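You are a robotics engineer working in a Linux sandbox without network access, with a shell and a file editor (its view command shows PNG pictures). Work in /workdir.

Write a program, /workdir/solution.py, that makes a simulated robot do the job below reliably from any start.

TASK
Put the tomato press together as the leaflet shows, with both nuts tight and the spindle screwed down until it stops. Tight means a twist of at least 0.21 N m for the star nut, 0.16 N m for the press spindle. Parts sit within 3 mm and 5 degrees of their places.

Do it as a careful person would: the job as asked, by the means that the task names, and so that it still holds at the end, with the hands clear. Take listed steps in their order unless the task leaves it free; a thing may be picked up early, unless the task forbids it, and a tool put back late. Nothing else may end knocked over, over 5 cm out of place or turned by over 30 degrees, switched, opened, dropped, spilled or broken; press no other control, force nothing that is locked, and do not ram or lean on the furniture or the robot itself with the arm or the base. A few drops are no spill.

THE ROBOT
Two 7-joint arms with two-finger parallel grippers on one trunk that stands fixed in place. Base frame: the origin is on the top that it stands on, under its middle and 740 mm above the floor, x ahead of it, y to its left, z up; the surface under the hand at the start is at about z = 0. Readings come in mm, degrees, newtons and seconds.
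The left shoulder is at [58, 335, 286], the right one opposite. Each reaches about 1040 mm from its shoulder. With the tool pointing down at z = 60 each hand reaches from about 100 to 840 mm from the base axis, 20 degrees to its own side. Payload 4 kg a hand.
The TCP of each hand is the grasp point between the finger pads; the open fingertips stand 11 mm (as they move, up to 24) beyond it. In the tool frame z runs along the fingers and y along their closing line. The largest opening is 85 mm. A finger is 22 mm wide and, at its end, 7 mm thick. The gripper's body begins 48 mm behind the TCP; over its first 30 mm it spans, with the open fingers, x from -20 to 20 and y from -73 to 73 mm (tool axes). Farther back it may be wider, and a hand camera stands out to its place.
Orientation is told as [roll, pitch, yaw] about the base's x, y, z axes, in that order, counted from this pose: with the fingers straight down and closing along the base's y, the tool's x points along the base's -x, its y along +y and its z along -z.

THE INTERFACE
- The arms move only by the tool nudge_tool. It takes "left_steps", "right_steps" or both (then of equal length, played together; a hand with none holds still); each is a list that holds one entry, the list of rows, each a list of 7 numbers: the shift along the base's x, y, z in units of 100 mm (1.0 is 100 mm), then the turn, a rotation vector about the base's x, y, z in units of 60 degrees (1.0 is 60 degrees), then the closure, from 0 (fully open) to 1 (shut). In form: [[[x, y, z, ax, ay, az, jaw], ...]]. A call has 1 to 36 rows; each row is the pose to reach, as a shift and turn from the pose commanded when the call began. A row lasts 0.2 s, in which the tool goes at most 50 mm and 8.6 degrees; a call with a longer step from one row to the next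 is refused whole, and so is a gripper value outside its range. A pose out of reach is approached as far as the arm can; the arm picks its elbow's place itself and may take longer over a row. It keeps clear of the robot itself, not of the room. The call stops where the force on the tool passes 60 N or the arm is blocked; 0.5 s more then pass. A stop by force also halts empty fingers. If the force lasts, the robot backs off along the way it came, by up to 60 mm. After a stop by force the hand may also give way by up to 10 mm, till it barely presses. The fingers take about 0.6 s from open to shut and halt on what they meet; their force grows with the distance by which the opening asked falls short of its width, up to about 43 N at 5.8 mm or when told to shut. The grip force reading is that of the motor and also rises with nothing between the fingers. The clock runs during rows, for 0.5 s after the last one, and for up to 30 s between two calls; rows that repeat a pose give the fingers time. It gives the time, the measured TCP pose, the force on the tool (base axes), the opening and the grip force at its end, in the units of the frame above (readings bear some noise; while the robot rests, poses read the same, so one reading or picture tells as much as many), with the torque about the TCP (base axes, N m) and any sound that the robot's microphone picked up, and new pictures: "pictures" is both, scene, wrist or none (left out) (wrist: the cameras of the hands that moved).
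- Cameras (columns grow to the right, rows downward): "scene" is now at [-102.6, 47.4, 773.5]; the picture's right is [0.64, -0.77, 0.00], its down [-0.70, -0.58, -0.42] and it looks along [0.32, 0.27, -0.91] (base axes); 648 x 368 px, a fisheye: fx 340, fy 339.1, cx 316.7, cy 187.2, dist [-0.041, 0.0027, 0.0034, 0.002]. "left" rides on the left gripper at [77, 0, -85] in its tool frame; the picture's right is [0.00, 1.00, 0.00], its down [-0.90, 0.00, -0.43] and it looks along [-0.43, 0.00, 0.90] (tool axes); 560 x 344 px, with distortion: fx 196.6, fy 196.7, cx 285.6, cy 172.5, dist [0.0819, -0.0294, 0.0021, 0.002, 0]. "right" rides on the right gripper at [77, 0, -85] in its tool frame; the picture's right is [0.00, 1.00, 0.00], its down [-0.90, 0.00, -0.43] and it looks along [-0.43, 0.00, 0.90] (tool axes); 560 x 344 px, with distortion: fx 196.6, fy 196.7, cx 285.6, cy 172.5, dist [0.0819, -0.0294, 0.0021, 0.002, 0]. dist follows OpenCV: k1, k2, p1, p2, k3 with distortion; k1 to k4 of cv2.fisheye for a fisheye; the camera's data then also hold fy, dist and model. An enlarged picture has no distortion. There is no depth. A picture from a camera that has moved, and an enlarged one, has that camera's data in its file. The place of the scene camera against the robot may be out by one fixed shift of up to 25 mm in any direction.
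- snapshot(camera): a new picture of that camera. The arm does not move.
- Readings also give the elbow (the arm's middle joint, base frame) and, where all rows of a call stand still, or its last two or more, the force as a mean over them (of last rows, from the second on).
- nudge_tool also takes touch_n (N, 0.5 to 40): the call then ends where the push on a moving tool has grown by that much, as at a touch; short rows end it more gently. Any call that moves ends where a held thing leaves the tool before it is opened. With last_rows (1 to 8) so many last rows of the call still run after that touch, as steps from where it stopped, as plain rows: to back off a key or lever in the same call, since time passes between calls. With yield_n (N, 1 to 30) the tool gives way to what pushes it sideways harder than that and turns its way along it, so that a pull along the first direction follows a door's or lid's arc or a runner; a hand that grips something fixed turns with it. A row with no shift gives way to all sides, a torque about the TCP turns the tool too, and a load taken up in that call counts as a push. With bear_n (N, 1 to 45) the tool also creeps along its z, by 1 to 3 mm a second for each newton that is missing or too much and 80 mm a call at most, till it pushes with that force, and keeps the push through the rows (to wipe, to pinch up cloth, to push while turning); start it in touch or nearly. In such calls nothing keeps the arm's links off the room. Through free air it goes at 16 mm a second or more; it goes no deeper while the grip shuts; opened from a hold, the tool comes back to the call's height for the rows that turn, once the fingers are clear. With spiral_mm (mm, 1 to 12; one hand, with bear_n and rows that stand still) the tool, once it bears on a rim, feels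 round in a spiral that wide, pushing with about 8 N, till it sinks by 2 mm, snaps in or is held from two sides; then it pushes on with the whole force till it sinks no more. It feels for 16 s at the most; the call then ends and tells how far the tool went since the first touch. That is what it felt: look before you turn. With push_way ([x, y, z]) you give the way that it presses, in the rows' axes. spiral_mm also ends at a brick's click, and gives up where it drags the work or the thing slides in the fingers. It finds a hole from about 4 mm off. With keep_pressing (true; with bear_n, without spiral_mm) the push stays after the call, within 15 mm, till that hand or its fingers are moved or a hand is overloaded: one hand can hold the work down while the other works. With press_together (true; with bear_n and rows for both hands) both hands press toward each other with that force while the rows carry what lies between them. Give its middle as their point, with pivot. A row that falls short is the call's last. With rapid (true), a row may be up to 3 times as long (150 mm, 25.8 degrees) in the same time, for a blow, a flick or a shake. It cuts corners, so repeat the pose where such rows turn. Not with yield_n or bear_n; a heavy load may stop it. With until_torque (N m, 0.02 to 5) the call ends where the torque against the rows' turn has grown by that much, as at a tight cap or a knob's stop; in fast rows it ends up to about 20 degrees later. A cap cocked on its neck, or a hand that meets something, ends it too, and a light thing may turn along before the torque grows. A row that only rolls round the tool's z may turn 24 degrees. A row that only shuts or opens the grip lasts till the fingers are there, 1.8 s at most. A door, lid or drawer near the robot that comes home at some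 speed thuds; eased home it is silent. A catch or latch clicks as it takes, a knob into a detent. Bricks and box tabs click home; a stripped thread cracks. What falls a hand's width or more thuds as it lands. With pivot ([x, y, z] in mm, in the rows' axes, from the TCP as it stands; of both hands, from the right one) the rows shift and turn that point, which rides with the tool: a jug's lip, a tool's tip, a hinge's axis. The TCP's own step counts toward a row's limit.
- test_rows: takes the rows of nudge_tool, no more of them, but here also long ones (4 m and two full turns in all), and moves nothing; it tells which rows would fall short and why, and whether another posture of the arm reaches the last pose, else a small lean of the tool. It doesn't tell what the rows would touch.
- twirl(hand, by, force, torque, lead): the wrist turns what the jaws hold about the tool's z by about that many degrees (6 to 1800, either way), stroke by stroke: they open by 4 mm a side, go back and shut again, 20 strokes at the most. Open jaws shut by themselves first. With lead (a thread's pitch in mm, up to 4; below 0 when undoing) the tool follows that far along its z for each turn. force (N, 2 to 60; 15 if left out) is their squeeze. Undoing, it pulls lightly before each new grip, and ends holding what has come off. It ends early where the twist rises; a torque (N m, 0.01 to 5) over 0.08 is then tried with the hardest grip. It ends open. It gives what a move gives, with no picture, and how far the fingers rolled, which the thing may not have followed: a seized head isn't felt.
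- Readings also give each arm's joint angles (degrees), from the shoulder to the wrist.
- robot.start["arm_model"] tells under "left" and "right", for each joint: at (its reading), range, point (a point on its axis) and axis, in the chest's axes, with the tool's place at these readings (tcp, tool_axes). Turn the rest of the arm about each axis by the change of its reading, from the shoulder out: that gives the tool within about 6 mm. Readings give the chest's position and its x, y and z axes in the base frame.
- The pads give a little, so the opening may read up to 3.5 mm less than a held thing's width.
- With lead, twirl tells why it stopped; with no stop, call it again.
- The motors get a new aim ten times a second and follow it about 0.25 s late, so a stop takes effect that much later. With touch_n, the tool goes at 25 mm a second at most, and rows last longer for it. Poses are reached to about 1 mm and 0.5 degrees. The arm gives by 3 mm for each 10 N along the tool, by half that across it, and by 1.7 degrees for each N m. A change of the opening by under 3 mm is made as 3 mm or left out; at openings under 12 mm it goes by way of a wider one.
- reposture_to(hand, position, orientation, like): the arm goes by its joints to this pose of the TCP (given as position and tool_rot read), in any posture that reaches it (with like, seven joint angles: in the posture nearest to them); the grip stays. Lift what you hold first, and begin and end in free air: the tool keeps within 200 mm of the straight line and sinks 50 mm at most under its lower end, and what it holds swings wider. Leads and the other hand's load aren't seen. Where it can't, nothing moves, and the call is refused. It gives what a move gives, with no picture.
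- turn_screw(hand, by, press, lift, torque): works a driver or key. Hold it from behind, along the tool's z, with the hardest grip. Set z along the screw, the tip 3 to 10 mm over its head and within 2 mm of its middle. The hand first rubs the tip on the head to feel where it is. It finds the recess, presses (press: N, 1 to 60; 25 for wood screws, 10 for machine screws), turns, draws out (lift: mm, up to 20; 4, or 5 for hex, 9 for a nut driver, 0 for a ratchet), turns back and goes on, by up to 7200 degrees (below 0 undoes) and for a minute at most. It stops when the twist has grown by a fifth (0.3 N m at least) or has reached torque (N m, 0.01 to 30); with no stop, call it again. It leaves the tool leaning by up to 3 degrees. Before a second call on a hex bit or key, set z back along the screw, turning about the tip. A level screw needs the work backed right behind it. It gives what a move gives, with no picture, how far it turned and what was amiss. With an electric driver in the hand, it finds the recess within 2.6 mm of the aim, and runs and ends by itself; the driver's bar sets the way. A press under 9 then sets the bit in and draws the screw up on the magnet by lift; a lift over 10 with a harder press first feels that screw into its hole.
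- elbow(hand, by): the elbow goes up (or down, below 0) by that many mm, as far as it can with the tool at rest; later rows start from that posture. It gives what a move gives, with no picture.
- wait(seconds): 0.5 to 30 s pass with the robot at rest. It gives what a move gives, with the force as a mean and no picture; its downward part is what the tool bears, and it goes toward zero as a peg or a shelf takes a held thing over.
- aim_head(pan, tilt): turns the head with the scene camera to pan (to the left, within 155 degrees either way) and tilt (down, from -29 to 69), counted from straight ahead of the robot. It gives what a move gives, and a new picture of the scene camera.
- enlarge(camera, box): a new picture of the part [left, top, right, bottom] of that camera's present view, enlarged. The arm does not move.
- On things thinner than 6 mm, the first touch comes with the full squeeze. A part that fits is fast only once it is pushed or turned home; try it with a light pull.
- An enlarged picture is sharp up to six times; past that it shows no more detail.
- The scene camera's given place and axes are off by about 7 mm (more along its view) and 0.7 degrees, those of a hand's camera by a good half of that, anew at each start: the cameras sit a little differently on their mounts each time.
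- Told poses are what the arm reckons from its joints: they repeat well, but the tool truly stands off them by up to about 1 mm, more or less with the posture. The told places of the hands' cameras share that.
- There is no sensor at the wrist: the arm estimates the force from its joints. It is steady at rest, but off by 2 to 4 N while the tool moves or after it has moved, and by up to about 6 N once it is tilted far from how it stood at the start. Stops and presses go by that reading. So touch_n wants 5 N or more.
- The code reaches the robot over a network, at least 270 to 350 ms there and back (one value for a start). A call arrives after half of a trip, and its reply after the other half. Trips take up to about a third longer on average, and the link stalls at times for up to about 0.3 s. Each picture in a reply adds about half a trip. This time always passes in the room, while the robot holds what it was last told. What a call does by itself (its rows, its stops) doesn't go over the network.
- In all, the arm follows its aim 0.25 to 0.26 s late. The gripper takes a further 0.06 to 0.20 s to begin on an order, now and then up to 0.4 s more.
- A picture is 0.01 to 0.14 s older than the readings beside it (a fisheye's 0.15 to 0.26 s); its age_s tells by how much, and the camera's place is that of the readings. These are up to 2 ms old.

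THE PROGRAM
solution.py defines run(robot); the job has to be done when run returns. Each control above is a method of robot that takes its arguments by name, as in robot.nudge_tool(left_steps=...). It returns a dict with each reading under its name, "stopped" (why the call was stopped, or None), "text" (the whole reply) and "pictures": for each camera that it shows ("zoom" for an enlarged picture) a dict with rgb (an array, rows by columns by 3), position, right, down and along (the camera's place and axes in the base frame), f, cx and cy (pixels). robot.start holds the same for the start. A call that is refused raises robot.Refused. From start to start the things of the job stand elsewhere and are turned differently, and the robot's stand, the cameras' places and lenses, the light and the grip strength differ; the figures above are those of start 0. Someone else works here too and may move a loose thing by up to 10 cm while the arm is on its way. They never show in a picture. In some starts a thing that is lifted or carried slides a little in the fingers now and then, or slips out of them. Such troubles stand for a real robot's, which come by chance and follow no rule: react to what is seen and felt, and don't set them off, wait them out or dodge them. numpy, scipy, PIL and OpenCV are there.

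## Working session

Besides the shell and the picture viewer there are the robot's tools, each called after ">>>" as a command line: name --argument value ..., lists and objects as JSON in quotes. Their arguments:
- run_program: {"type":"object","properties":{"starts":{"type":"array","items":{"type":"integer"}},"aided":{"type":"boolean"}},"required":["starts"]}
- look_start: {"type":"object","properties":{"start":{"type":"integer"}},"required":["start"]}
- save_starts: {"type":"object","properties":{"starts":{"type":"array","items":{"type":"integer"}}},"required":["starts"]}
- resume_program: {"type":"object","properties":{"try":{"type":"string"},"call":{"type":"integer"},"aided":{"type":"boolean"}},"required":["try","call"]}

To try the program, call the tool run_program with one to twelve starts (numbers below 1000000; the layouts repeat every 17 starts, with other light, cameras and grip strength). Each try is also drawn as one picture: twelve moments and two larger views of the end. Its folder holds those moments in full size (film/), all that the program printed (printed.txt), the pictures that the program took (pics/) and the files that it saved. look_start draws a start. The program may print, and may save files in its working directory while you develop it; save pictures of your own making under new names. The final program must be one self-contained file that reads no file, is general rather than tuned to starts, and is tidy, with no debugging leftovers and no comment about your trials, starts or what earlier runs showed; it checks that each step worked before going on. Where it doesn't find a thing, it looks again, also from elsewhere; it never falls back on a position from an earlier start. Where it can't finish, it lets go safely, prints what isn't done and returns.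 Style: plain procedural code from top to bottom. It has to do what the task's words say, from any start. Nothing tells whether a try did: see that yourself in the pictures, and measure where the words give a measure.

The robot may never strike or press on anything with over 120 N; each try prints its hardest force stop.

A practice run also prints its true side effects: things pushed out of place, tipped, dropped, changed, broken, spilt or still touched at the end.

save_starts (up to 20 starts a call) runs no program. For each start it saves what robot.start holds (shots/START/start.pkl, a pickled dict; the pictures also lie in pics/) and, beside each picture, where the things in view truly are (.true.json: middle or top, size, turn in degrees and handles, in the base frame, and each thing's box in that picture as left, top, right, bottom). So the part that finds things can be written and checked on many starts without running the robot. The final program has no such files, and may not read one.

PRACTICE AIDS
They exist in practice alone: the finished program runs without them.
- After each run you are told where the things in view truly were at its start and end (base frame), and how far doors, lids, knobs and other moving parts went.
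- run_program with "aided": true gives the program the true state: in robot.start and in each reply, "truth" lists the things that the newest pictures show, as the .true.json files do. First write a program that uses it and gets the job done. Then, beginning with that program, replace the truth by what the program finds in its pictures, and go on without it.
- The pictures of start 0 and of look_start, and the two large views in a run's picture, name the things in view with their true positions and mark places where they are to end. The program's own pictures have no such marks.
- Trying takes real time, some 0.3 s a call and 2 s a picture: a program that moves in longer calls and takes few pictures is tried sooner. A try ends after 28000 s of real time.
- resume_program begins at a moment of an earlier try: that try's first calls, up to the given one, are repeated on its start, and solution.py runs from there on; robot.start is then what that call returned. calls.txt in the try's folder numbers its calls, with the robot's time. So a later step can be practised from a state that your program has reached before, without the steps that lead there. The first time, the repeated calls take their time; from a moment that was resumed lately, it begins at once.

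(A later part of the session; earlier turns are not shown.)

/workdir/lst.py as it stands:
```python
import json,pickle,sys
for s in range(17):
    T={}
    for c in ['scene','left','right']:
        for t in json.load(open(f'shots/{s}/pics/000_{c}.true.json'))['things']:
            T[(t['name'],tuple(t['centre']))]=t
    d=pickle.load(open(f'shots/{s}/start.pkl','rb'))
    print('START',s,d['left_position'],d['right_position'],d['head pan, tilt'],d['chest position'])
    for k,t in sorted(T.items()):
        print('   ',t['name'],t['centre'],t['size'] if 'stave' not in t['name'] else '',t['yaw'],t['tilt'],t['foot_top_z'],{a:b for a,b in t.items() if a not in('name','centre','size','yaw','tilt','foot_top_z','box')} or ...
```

View /workdir/pics/m0.png

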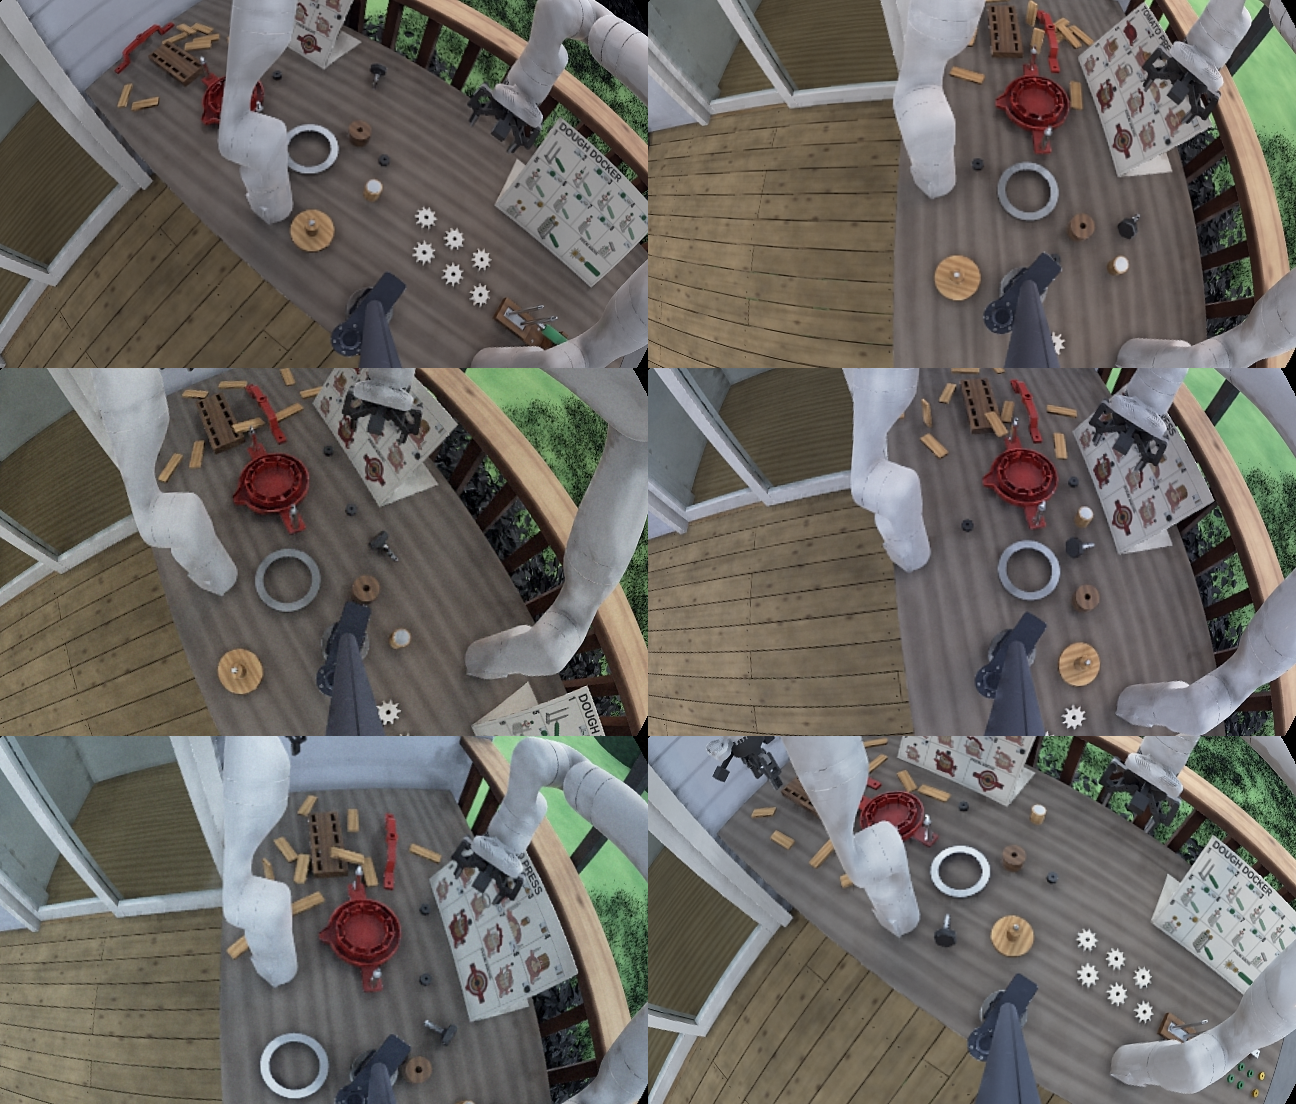

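View /workdir/pics/m1.png

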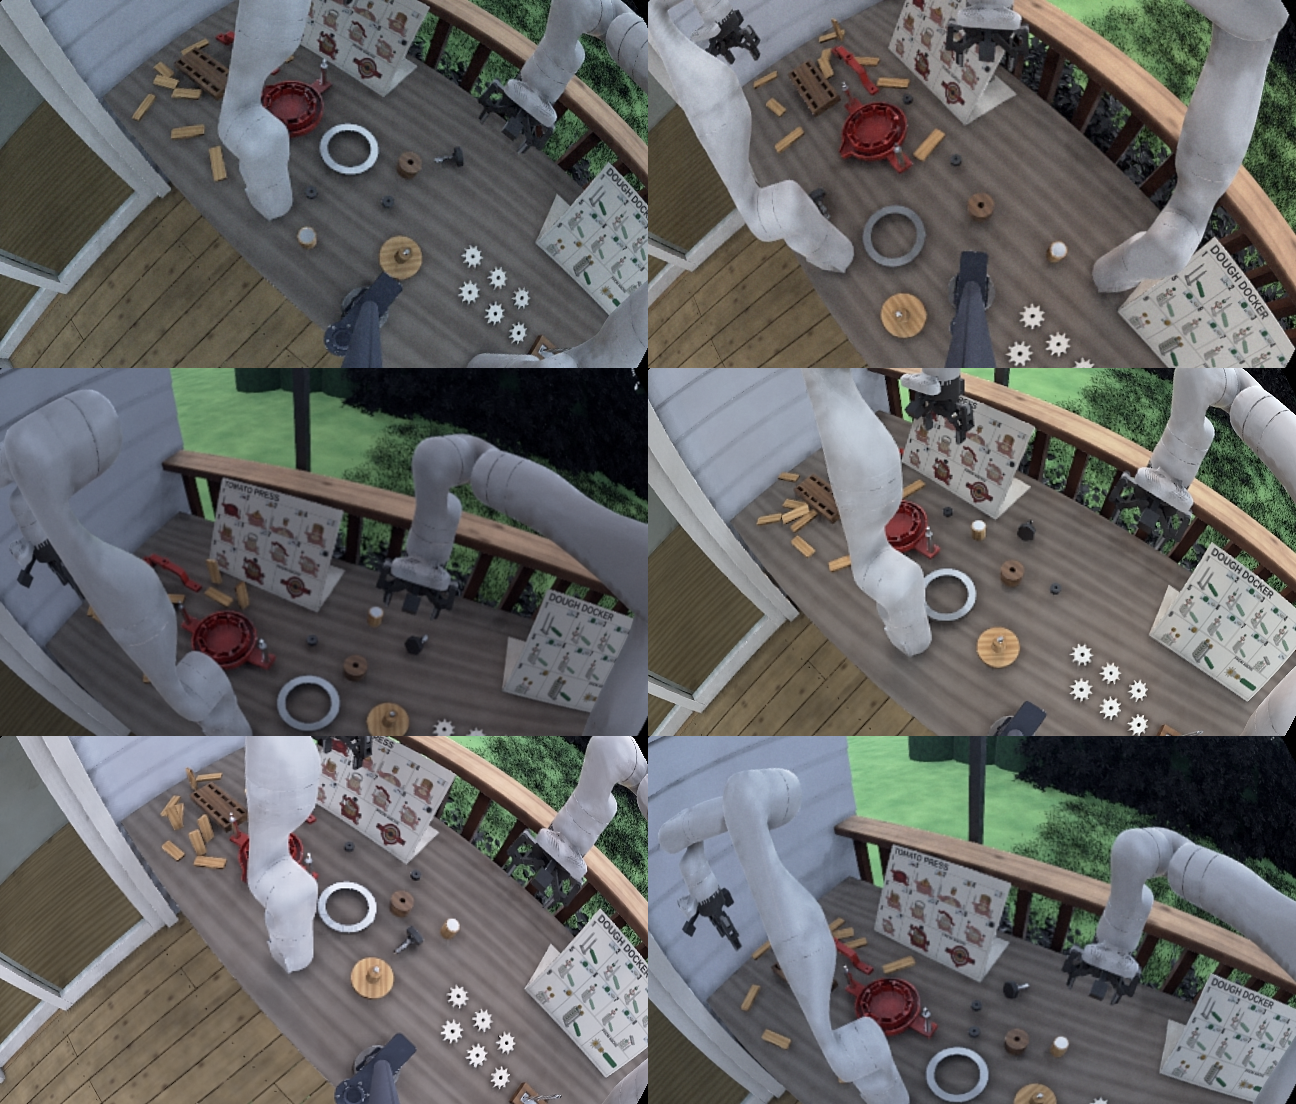

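View /workdir/pics/m2.png

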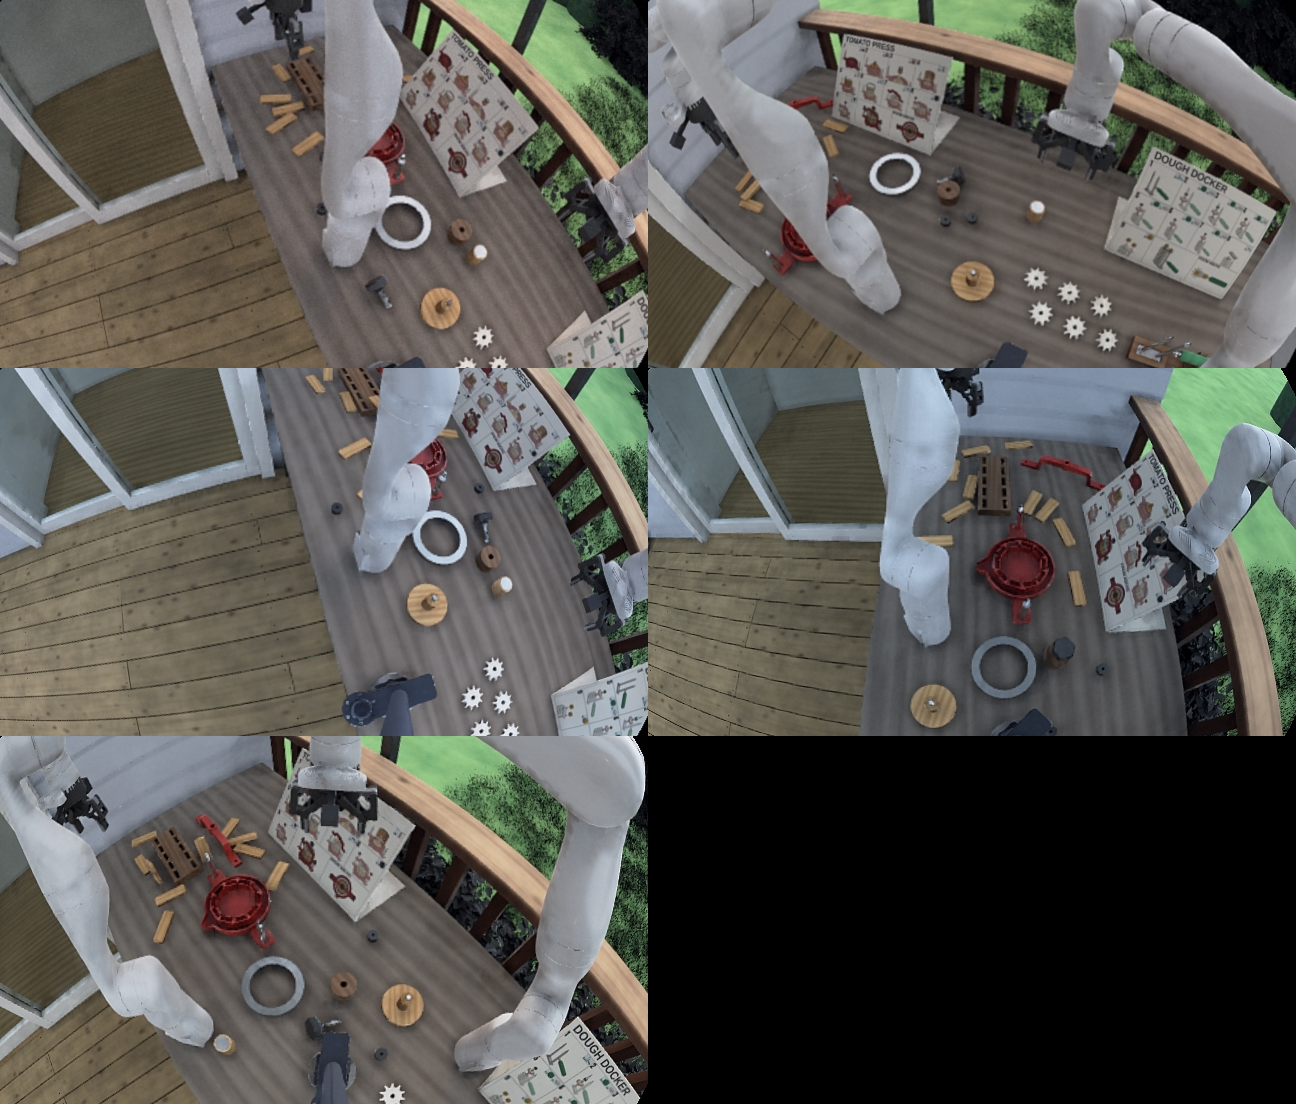

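```bash
cd /workdir; cat > solution.py <<'E'
def run(robot):
    robot.enlarge(camera='scene', box=[215,95,365,245])
    for b in ([220,100,295,175],[285,105,360,180],[215,160,290,235],[275,165,350,240]):
        r=robot.enlarge(camera='scene', box=b)
    print(r['text'])
    print({k:(v if k!='rgb' else v.shape) for k,v in r['pictures']['zoom'].items()})
    print(robot.start.get('truth'))
    print(dir(robot))
E
```

```text
(no output)
```

>>> run_program --starts '[11]' --aided true

```text
start 11: the program ran to its end; ended at 3 s after 5 calls; force stops 0; side effects: none; picture: runs/003_start11/film.png
truly, at the start (base frame, mm): press base middle [266.0, 490.0, 56.0], turned -90.0 degrees; basket stave middle [0.0, 706.0, 5.0], turned -164.0 degrees; basket stave middle [421.0, 824.0, 10.0], turned -134.0 degrees; basket stave middle [438.0, 880.0, 5.0], turned 85.0 degrees; basket stave middle [391.0, 974.0, 5.0], turned -72.0 degrees; basket stave middle [422.0, 561.0, 5.0], turned 57.0 degrees; basket stave middle [313.0, 892.0, 12.0], turned 117.0 degrees; basket stave middle [410.0, 751.0, 5.0], turned 54.0 degrees; basket stave middle [207.0, 1046.0, 5.0], turned -92.0 degrees; basket stave middle [65.0, 487.0, 5.0], turned 138.0 degrees; basket stave middle [42.0, 905.0, 5.0], turned -66.0 degrees; pressing plate middle [218.0, 26.0, 34.0], turned -20.0 degrees; thrust block middle [382.0, 30.0, 23.0], turned -48.0 degrees; basket hoop middle [200.0, 226.0, 8.0], turned -84.0 degrees; press yoke middle [355.0, 770.0, 32.0], turned -90.0 degrees; star nut middle [326.0, 248.0, 11.0], turned 7.0 degrees
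truly, at the end (base frame, mm): press base middle [266.0, 490.0, 56.0], turned -90.0 degrees; basket stave middle [0.0, 706.0, 5.0], turned -164.0 degrees; basket stave middle [421.0, 824.0, 10.0], turned -134.0 degrees; basket stave middle [438.0, 880.0, 5.0], turned 85.0 degrees; basket stave middle [391.0, 974.0, 5.0], turned -72.0 degrees; basket stave middle [422.0, 561.0, 5.0], turned 57.0 degrees; basket stave middle [313.0, 892.0, 12.0], turned 117.0 degrees; basket stave middle [410.0, 751.0, 5.0], turned 54.0 degrees; basket stave middle [207.0, 1046.0, 5.0], turned -92.0 degrees; basket stave middle [65.0, 487.0, 5.0], turned 138.0 degrees; basket stave middle [42.0, 905.0, 5.0], turned -66.0 degrees; pressing plate middle [218.0, 26.0, 34.0], turned -20.0 degrees; thrust block middle [382.0, 30.0, 23.0], turned -48.0 degrees; basket hoop middle [200.0, 226.0, 8.0], turned -84.0 degrees; press yoke middle [355.0, 770.0, 32.0], turned -90.0 degrees; star nut middle [326.0, 248.0, 11.0], turned 7.0 degrees
e': [0.0, 706.0, 5.0], 'size': [32.0, 10.0, 100.0], 'yaw': -164.0, 'tilt': 90, 'foot_top_z': [0.0, 10.0]}, {'name': 'basket stave', 'centre': [421.0, 824.0, 10.0], 'size': [32.0, 10.0, 100.0], 'yaw': -134.0, 'tilt': 90, 'foot_top_z': [0.0, 20.0]}, {'name': 'basket stave', 'centre': [438.0, 880.0, 5.0], 'size': [32.0, 10.0, 100.0], 'yaw': 85.0, 'tilt': 90, 'foot_top_z': [0.0, 10.0]}, {'name': 'basket stave', 'centre': [391.0, 974.0, 5.0], 'size': [32.0, 10.0, 100.0], 'yaw': -72.0, 'tilt': 90, 'foot_top_z': [0.0, 10.0]}, {'name': 'basket stave', 'centre': [422.0, 561.0, 5.0], 'size': [32.0, 10.0, 100.0], 'yaw': 57.0, 'tilt': 90, 'foot_top_z': [0.0, 10.0]}, {'name': 'basket stave', 'centre': [313.0, 892.0, 12.0], 'size': [32.0, 10.0, 100.0], 'yaw': 117.0, 'tilt':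 82, 'foot_top_z': [-1.0, 25.0]}, {'name': 'basket stave', 'centre': [410.0, 751.0, 5.0], 'size': [32.0, 10.0, 100.0], 'yaw': 54.0, 'tilt': 90, 'foot_top_z': [0.0, 10.0]}, {'name': 'basket stave', 'centre': [207.0, 1046.0, 5.0], 'size': [32.0, 10.0, 100.0], 'yaw': -92.0, 'tilt': 90, 'foot_top_z': [0.0, 10.0]}, {'name': 'basket stave', 'centre': [65.0, 487.0, 5.0], 'size': [32.0, 10.0, 100.0], 'yaw': 138.0, 'tilt': 90, 'foot_top_z': [0.0, 10.0]}, {'name': 'basket stave', 'centre': [42.0, 905.0, 5.0], 'size': [32.0, 10.0, 100.0], 'yaw': -66.0, 'tilt': 90, 'foot_top_z': [0.0, 10.0]}, {'name': 'pressing plate', 'centre': [218.0, 26.0, 34.0], 'size': [101.0, 101.0, 68.0], 'yaw': -20.0, 'tilt': 0, 'foot_top_z': [0.0, 68.0]}, {'name': 'thrust block', 'centre': [382.0, 30.0, 23.0], 'size': [40.0, 40.0, 45.0], 'yaw': -48.0, 'tilt': 0, 'foot_top_z': [0.0, 45.0]}, {'name': 'basket hoop', 'centre': [200.0, 226.0, 8.0], 'size': [148.0, 148.0, 16.0], 'yaw': -84.0, 'tilt': 0, 'foot_top_z': [0.0, 17.0]}, {'name': 'press yoke', 'centre': [355.0, 770.0, 32.0], 'size': [300.0, 30.0, 64.0], 'yaw': -90.0, 'tilt': 0, 'foot_top_z': [0.0, 64.0]}, {'name': 'star nut', 'centre': [326.0, 248.0, 11.0], 'size': [30.0, 30.0, 22.0], 'yaw': 7.0, 'tilt': 0, 'foot_top_z': [0.0, 22.0]}]
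['Refused', '__class__', '__delattr__', '__dict__', '__dir__', '__doc__', '__eq__', '__firstlineno__', '__format__', '__ge__', '__getattr__', '__getattribute__', '__getstate__', '__gt__', '__hash__', '__init__', '__init_subclass__', '__le__', '__lt__', '__module__', '__ne__', '__new__', '__reduce__', '__reduce_ex__', '__repr__', '__setattr__', '__sizeof__', '__static_attributes__', '__str__', '__subclasshook__', '__weakref__', '_answer', '_n', 'start']
```

```bash
cd /workdir; ls -R runs/003_start11; head -c 1200 runs/003_start11/printed.txt; cat runs/003_start11/calls.txt
```

```text
runs/003_start11:
calls.txt
film
film.png
pics
printed.txt
solution.py

runs/003_start11/film:
00_0s.png
01_0s.png
02_0s.png
03_0s.png
04_0s.png
05_0s.png
06_3s.png
07_3s.png
08_3s.png
09_3s.png
10_3s.png
11_3s.png

runs/003_start11/pics:
000_left.json
000_left.png
000_right.json
000_right.png
000_scene.json
000_scene.png
001_zoom.json
001_zoom.png
002_zoom.json
002_zoom.png
003_zoom.json
003_zoom.png
004_zoom.json
004_zoom.png
005_zoom.json
005_zoom.png
7.11 times; it has an f, cx and cy of its own
{'position': array([-65.6,  53.2, 811. ]), 'right': array([ 0.4914, -0.8709,  0.    ]), 'down': array([-0.5821, -0.3285, -0.7438]), 'along': array([ 0.6478,  0.3655, -0.6684]), 'f': 2417.3, 'cx': 354.6, 'cy': 212.6, 'age_s': 0.171, 'rgb': (648, 648, 3)}
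[{'name': 'press base', 'centre': [266.0, 490.0, 56.0], 'size': [302.0, 204.0, 112.0], 'yaw': -90.0, 'tilt': 0, 'foot_top_z': [0.0, 112.0]}, {'name': 'basket stave', 'centre': [0.0, 706.0, 5.0], 'size': [32.0, 10.0, 100.0], 'yaw': -164.0, 'tilt': 90, 'foot_top_z': [0.0, 10.0]}, {'name': 'basket stave', 'centre': [421.0, 824.0, 10.0], 'size': [32.0, 10.0, 100.0], 'yaw': -134.0, 'tilt': 90, 'foot_top_z': [0.0, 20.0]}, {'name': 'basket stave', 'centre': [438.0, 880.0, 5.0], 'size': [32.0, 10.0, 100.0], 'yaw': 85.0, 'tilt': 90, 'foot_top_z': [0.0, 10.0]}, {'name': 'basket stave', 'centre': [391.0, 974.0, 5.0], 'size': [32.0, 10.0, 100.0], 'yaw': -72.0, 'tilt': 90, 'foot_top_z': [0.0, 10.0]}, {'name': 'basket stave', 'centre': [422.0, 561.0, 5.0], 'size': [32.0, 10.0, 100.0], 'yaw': 57.0, 'tilt': 90, 'foot_top_z': [0.0, 10.0]}, {'name': 'basket stave', 'centre': [313.0, 892.0, 12.0], 'size': 1 0.2 s enlarge
2 0.8 s enlarge
3 1.3 s enlarge
4 1.8 s enlarge
5 2.4 s enlarge
```

View /workdir/runs/003_start11/pics/001_zoom.png

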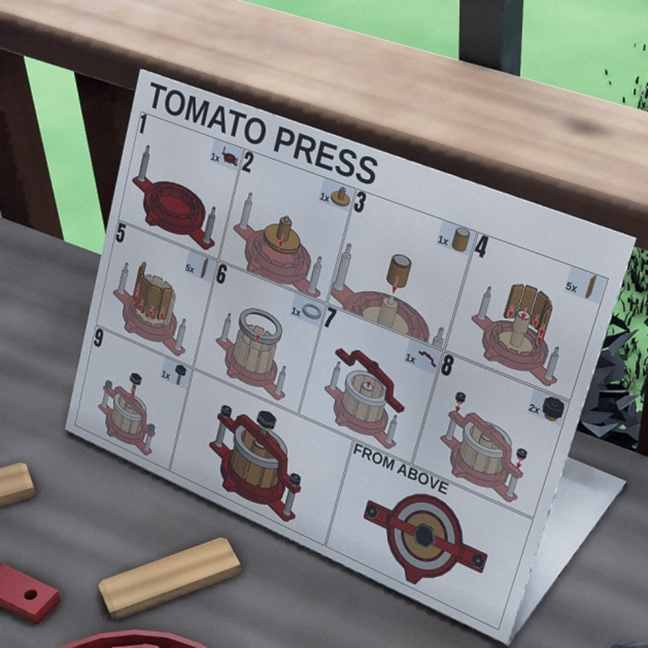

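```bash
cd /workdir; python3 -c "
import numpy as np,cv2
ims=[cv2.imread(f'runs/003_start11/pics/00{i}_zoom.png') for i in range(2,6)]
cv2.imwrite('pics/a.png',np.vstack([np.hstack(ims[:2]),np.hstack(ims[2:])]))"
```

```text
(no output)
```

View /workdir/pics/a.png

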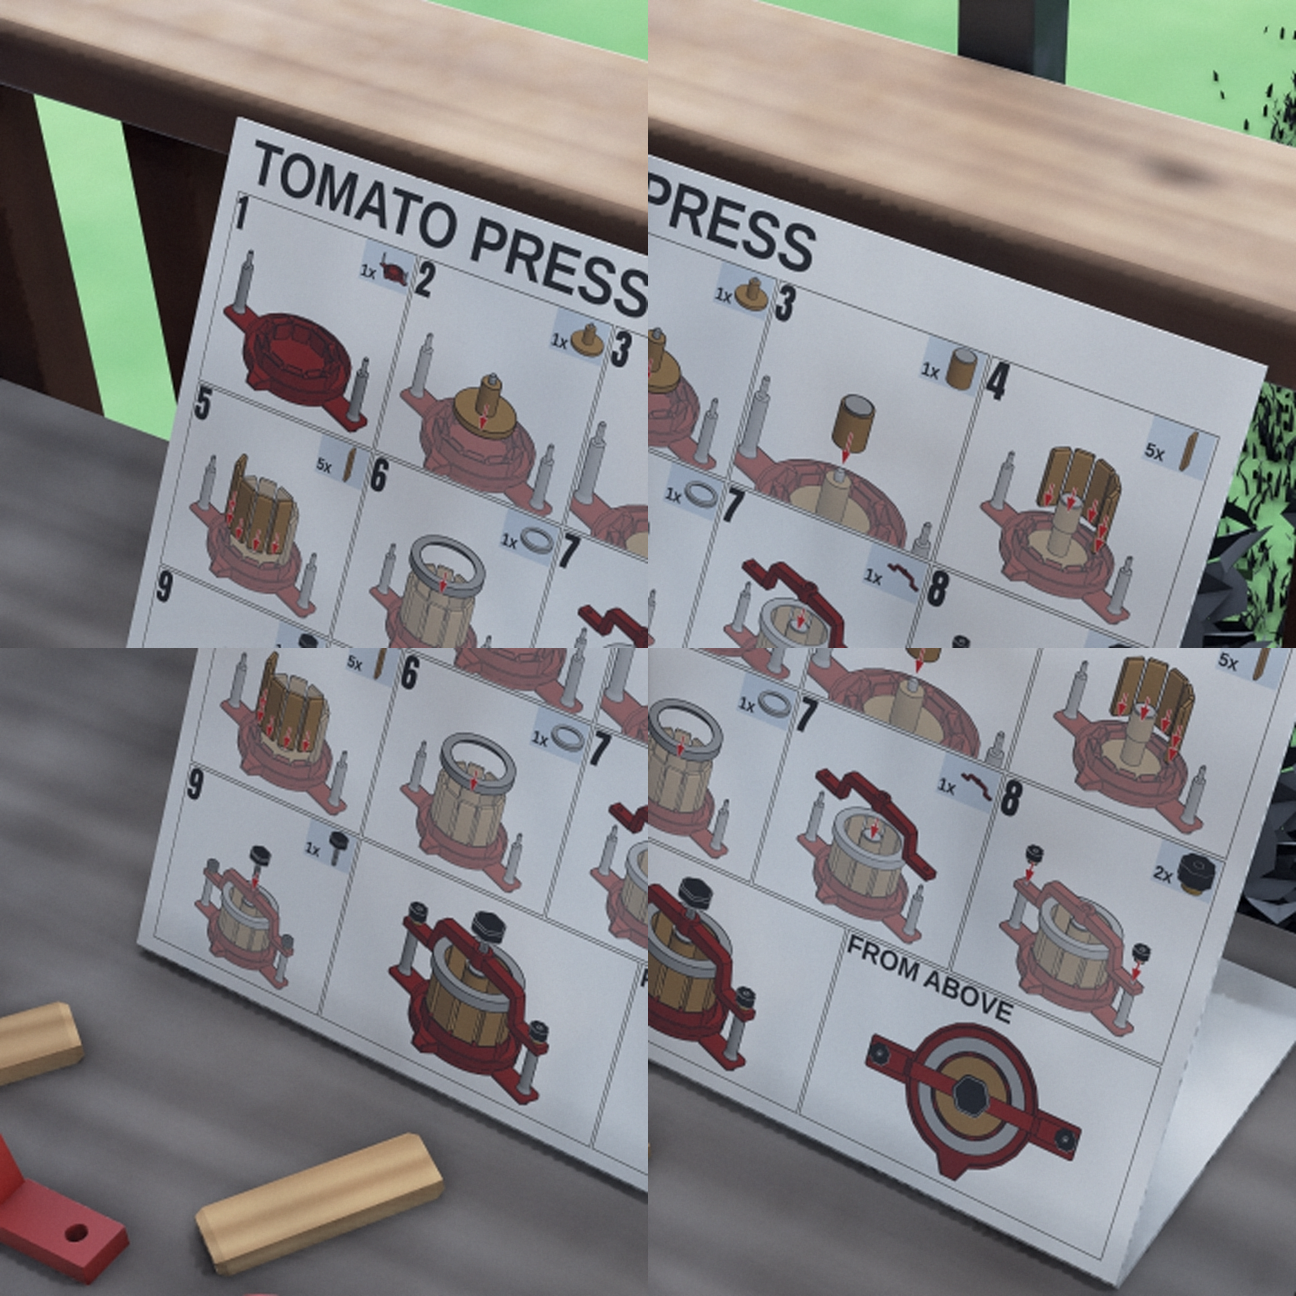

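```bash
cd /workdir
cat > xlib.py <<'E'
import numpy as np, cv2, pickle, time
from scipy.spatial.transform import Rotation as Rot
R0=np.diag([-1.,1,-1])
S={}
def rot(ax,deg):
    ax=np.array({'x':[1,0,0],'y':[0,1,0],'z':[0,0,1]}[ax] if isinstance(ax,str) else ax,float)
    return Rot.from_rotvec(ax/np.linalg.norm(ax)*np.radians(deg)).as_matrix()
def note(r):
    S['r']=r; return r
def pose(h):
    r=S['r']; return np.array(r[h+'_position'],float), Rot.from_euler('xyz',r[h+'_tool_rot'],degrees=True).as_matrix()@R0
def rpy(R): return Rot.from_matrix(R@R0).as_euler('xyz',degrees=True).tolist()
def go(robot,h,p,R,jaw=0.,mm=45,deg=8,**kw):
    p0,Rs=pose(h); d=np.array(p,float)-p0; w=Rot.from_matrix(R@Rs.T).as_rotvec(degrees=True)
    n=int(max(1,np.ceil(np.linalg.norm(d)/mm),np.ceil(np.linalg.norm(w)/deg)))
    rows=[list(d*(i+1)/n/100)+list(w*(i+1)/n/60)+[jaw] for i in range(n)]
    r=note(getattr(robot,'nudge_tool')(**{h+'_steps':[rows]},**kw))
    if r['stopped']: print('STOP',r['stopped'])
    return r
CAMP=np.array([77.,0,-85]); CAMA=np.array([-0.43,0,0.903])
def view(robot,h,target,dist,yaw,tilt):
    # camera looks at target from dist, heading yaw, tilt from straight down
    R=rot('z',yaw)@rot('y',25.47-tilt)@R0
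    c=np.array(target,float)-dist*(R@CAMA)
    p=c-R@CAMP
    r=go(robot,h,p,R)
    print('view',target,dist,yaw,tilt,'err',np.round(pose(h)[0]-p,1),r[h+'_joint angles'])
def zoom(robot,h,k,dx=0,dy=0):
    w,hh=280/k,172/k
    return robot.enlarge(camera=h,box=[int(285+dx-w),int(172+dy-hh),int(285+dx+w),int(172+dy+hh)])
E
cat xlib.py > solution.py; cat >> solution.py <<'E'
def run(robot):
    note(robot.start)
    h='left'
    B=[393,300,20]
    view(robot,h,B,300,45,10); print(S['r']['text']); r=zoom(robot,h,2.2); print(r['text'])
    view(robot,h,B,260,45,0); zoom(robot,h,2.2)
    view(robot,h,B,260,45,40); zoom(robot,h,2.2); zoom(robot,h,5,0,-30)
    view(robot,h,[393,300,50],300,-45,50); zoom(robot,h,2.2)
    view(robot,h,[654,435,30],300,-45,40); zoom(robot,h,2.2)
    view(robot,h,[654,435,30],300,-45,0); zoom(robot,h,2.2)
    view(robot,h,[421,515,5],200,0,30); zoom(robot,h,3)
    view(robot,h,[473,579,50],230,0,40); zoom(robot,h,3)
    view(robot,h,[560,550,0],350,45,10); zoom(robot,h,2)
    h='right'
    view(robot,h,[345,-71,11],200,0,50); zoom(robot,h,6)
    view(robot,h,[345,-71,11],200,0,0); zoom(robot,h,6)
    view(robot,h,[172,-151,30],230,60,30); zoom(robot,h,3)
    view(robot,h,[188,158,10],230,90,20); zoom(robot,h,2.2)
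    r=robot.test_rows(right_steps=[[[0,3,0,0,0,0,0],[0,8,0,0,0,0,0]]]); print(r)
E
```

```text
(no output)
```

>>> run_program --starts '[16]'

```text
start 16: the program ran to its end; ended at 42 s after 28 calls; force stops 0; side effects: none; picture: runs/004_start16/film.png
truly, at the start (base frame, mm): press base middle [393.0, 300.0, 56.0], turned -135.0 degrees; basket stave middle [566.0, 438.0, 50.0], turned 113.0 degrees; basket stave middle [653.0, 726.0, 5.0], turned 29.0 degrees; basket stave middle [536.0, 672.0, 5.0], turned -41.0 degrees; basket stave middle [473.0, 579.0, 50.0], turned 59.0 degrees; basket stave middle [518.0, 205.0, 5.0], turned -104.0 degrees; basket stave middle [651.0, 347.0, 10.0], turned -155.0 degrees; basket stave middle [701.0, 404.0, 5.0], turned -103.0 degrees; basket stave middle [317.0, 499.0, 5.0], turned -92.0 degrees; basket stave middle [607.0, 310.0, 5.0], turned -15.0 degrees; basket stave middle [421.0, 515.0, 5.0], turned 36.0 degrees; pressing plate middle [172.0, -151.0, 34.0], turned -175.0 degrees; thrust block middle [28.0, 242.0, 23.0], turned -5.0 degrees; basket hoop middle [188.0, 158.0, 8.0], turned -137.0 degrees; press yoke middle [654.0, 435.0, 32.0], turned -135.0 degrees; star nut middle [345.0, -71.0, 11.0], turned 107.0 degrees
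truly, at the end (base frame, mm): press base middle [393.0, 300.0, 56.0], turned -135.0 degrees; basket stave middle [566.0, 438.0, 50.0], turned 113.0 degrees; basket stave middle [653.0, 726.0, 5.0], turned 29.0 degrees; basket stave middle [536.0, 672.0, 5.0], turned -41.0 degrees; basket stave middle [473.0, 579.0, 50.0], turned 59.0 degrees; basket stave middle [518.0, 205.0, 5.0], turned -104.0 degrees; basket stave middle [651.0, 347.0, 10.0], turned -155.0 degrees; basket stave middle [701.0, 404.0, 5.0], turned -103.0 degrees; basket stave middle [317.0, 499.0, 5.0], turned -92.0 degrees; basket stave middle [607.0, 310.0, 5.0], turned -15.0 degrees; basket stave middle [421.0, 515.0, 5.0], turned 36.0 degrees; pressing plate middle [172.0, -151.0, 34.0], turned -175.0 degrees; thrust block middle [28.0, 242.0, 23.0], turned -5.0 degrees; basket hoop middle [188.0, 158.0, 8.0], turned -137.0 degrees; press yoke middle [654.0, 435.0, 32.0], turned -135.0 degrees; star nut middle [345.0, -71.0, 11.0], turned 107.0 degrees
view [393, 300, 20] 300 45 10 err [ 0.6 -0.   0.1] [48.4, 40.3, 85.5, 107.3, -40.7, 89.2, -175.4]
t: 2.9
left_position: [393.2, 299.6, 213.1]
left_tool_rot: [0.1, 15.2, 44.9]
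left_wrist_force: [0.5, -0.2, 0.7]
left_wrist_torque: [0.09, 0.17, -0.05]
left_finger_gap: 85.1
left_gripper_force: 0.0
left_joint angles: [48.4, 40.3, 85.5, 107.3, -40.7, 89.2, -175.4]
left_elbow: [251.8, 130.1, 602.1]
right_position: [374.1, 41.6, 347.5]
right_tool_rot: [0.0, 0.0, -0.1]
right_wrist_force: [0.2, 0.1, 0.0]
right_wrist_torque: [0.0, -0.02, 0.03]
right_finger_gap: 85.1
right_gripper_force: 0.2
right_joint angles: [49.9, 24.2, 0.4, 68.1, -0.2, 87.7, 130.5]
right_elbow: [174.9, -202.1, 670.0]
left joints allow a turn about the tool's z of: [360.0, 0.0]
chest position: [0.1, 0.2, 286.0]
chest axes: [[1.0, -0.0001, 0.0], [0.0001, 1.0, 0.0], [0.0, 0.0, 1.0]]
head pan, tilt: [7.0, 59.5]
2.22 times; it has an f, cx and cy of its own
view [393, 300, 20] 260 45 0 err [-0.9 -0.4 -0.5] [31.0, 50.7, 75.7, 100.1, -46.4, 97.8, -167.7]
view [393, 300, 20] 260 45 40 err [0.8 0.6 0.5] [87.6, 64.6, 116.6, 133.4, -55.5, 75.2, -173.1]
view [393, 300, 50] 300 -45 50 err [ 22.9 -83.6 -24.6] [79.5, 51.4, 127.8, 144.8, -57.2, 70.2, -112.5]
view [654, 435, 30] 300 -45 40 err [ 0.2 -0.7  0.1] [8.9, 49.9, 70.6, 82.1, -61.0, 85.7, -70.6]
view [654, 435, 30] 300 -45 0 err [-6.1  6.1 -1.3] [7.2, 69.7, 73.4, 15.4, -47.6, 117.9, -119.2]
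view [421, 515, 5] 200 0 30 err [-1.3  0.2 -0.3] [19.1, 52.4, 82.4, 120.2, -64.2, 67.0, -86.4]
view [473, 579, 50] 230 0 40 err [1.6 0.2 0.6] [10.5, 45.0, 84.4, 114.2, -64.1, 70.7, -80.9]
view [560, 550, 0] 350 45 10 err [-0.7 -0.9 -0.7] [-1.4, 61.3, 82.4, 52.4, -59.3, 116.9, -169.3]
view [345, -71, 11] 200 0 50 err [-0.4  0.  -0. ] [93.0, 26.3, 34.4, 136.4, 34.9, 12.1, 83.3]
view [345, -71, 11] 200 0 0 err [0.8 0.1 2.2] [20.5, 44.0, -15.6, 89.1, -3.0, 68.9, 148.1]
view [172, -151, 30] 230 60 30 err [ 0.3  0.9 -0.4] [-30.0, 21.2, -104.2, 144.9, 33.6, 41.9, 139.7]
view [188, 158, 10] 230 90 20 err [-1.  -1.5 -2.9] [44.3, 54.4, -62.3, 84.3, 47.0, 76.2, 158.0]
{'stopped': None, 'text': 'right hand would fall short: row 1, 2 (row 1: the arm would meet the other arm; short by 197.0 mm and 0.0 degrees; no clear posture reaches the last pose from here)', 'right hand would fall short': 'row 1, 2 (row 1: the arm would meet the other arm; short by 197.0 mm and 0.0 degrees; no clear posture reaches the last pose from here)', 'pictures': {}}
```

```bash
cd /workdir; cat > mont.py <<'E'
import sys,cv2,numpy as np
# mont.py out cols scale files...
out,cols,sc=sys.argv[1],int(sys.argv[2]),float(sys.argv[3])
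fs=sys.argv[4:]
ims=[cv2.imread(f) for f in fs]
ims=[cv2.resize(i,None,fx=sc,fy=sc,interpolation=cv2.INTER_AREA if sc<1 else cv2.INTER_CUBIC) for i in ims]
H=max(i.shape[0] for i in ims);W=max(i.shape[1] for i in ims)
rows=(len(ims)+cols-1)//cols
M=np.zeros((rows*H,cols*W,3),np.uint8)
for k,i in enumerate(ims):
    y,x=k//cols*H,k%cols*W
    M[y:y+i.shape[0],x:x+i.shape[1]]=i
    cv2.putText(M,fs[k].split('/')[-1][:-4],(x+3,y+12),0,0.4,(0,255,255),1)
cv2.imwrite(out,M); print(M.shape)
E
ls runs/004_start16/pics/*.png; cd runs/004_start16/pics; f=(*zoom.png); python3 /workdir/mont.py /workdir/pics/a.png 2 1.2 ${f[@]:0:6};python3 /workdir/mont.py /workdir/pics/b.png 2 1.2 ${f[@]:6:8}; cat ${f[0]%.png}.json
```

```text
runs/004_start16/pics/000_left.png
runs/004_start16/pics/000_right.png
runs/004_start16/pics/000_scene.png
runs/004_start16/pics/002_zoom.png
runs/004_start16/pics/004_zoom.png
runs/004_start16/pics/007_zoom.png
runs/004_start16/pics/008_zoom.png
runs/004_start16/pics/011_zoom.png
runs/004_start16/pics/013_zoom.png
runs/004_start16/pics/016_zoom.png
runs/004_start16/pics/018_zoom.png
runs/004_start16/pics/021_zoom.png
runs/004_start16/pics/023_zoom.png
runs/004_start16/pics/026_zoom.png
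runs/004_start16/pics/028_zoom.png
runs/004_start16/pics/031_zoom.png
runs/004_start16/pics/033_zoom.png
(1239, 1344, 3)
(1652, 1344, 3)
{"position": [356.8, 264.2, 313.0], "right": [-0.7065, 0.7078, 0.0014], "down": [0.6969, 0.6953, 0.1762], "along": [0.1236, 0.1254, -0.9844], "f": 435.6, "cx": 283.1, "cy": 174.2, "age_s": 0.113}
```

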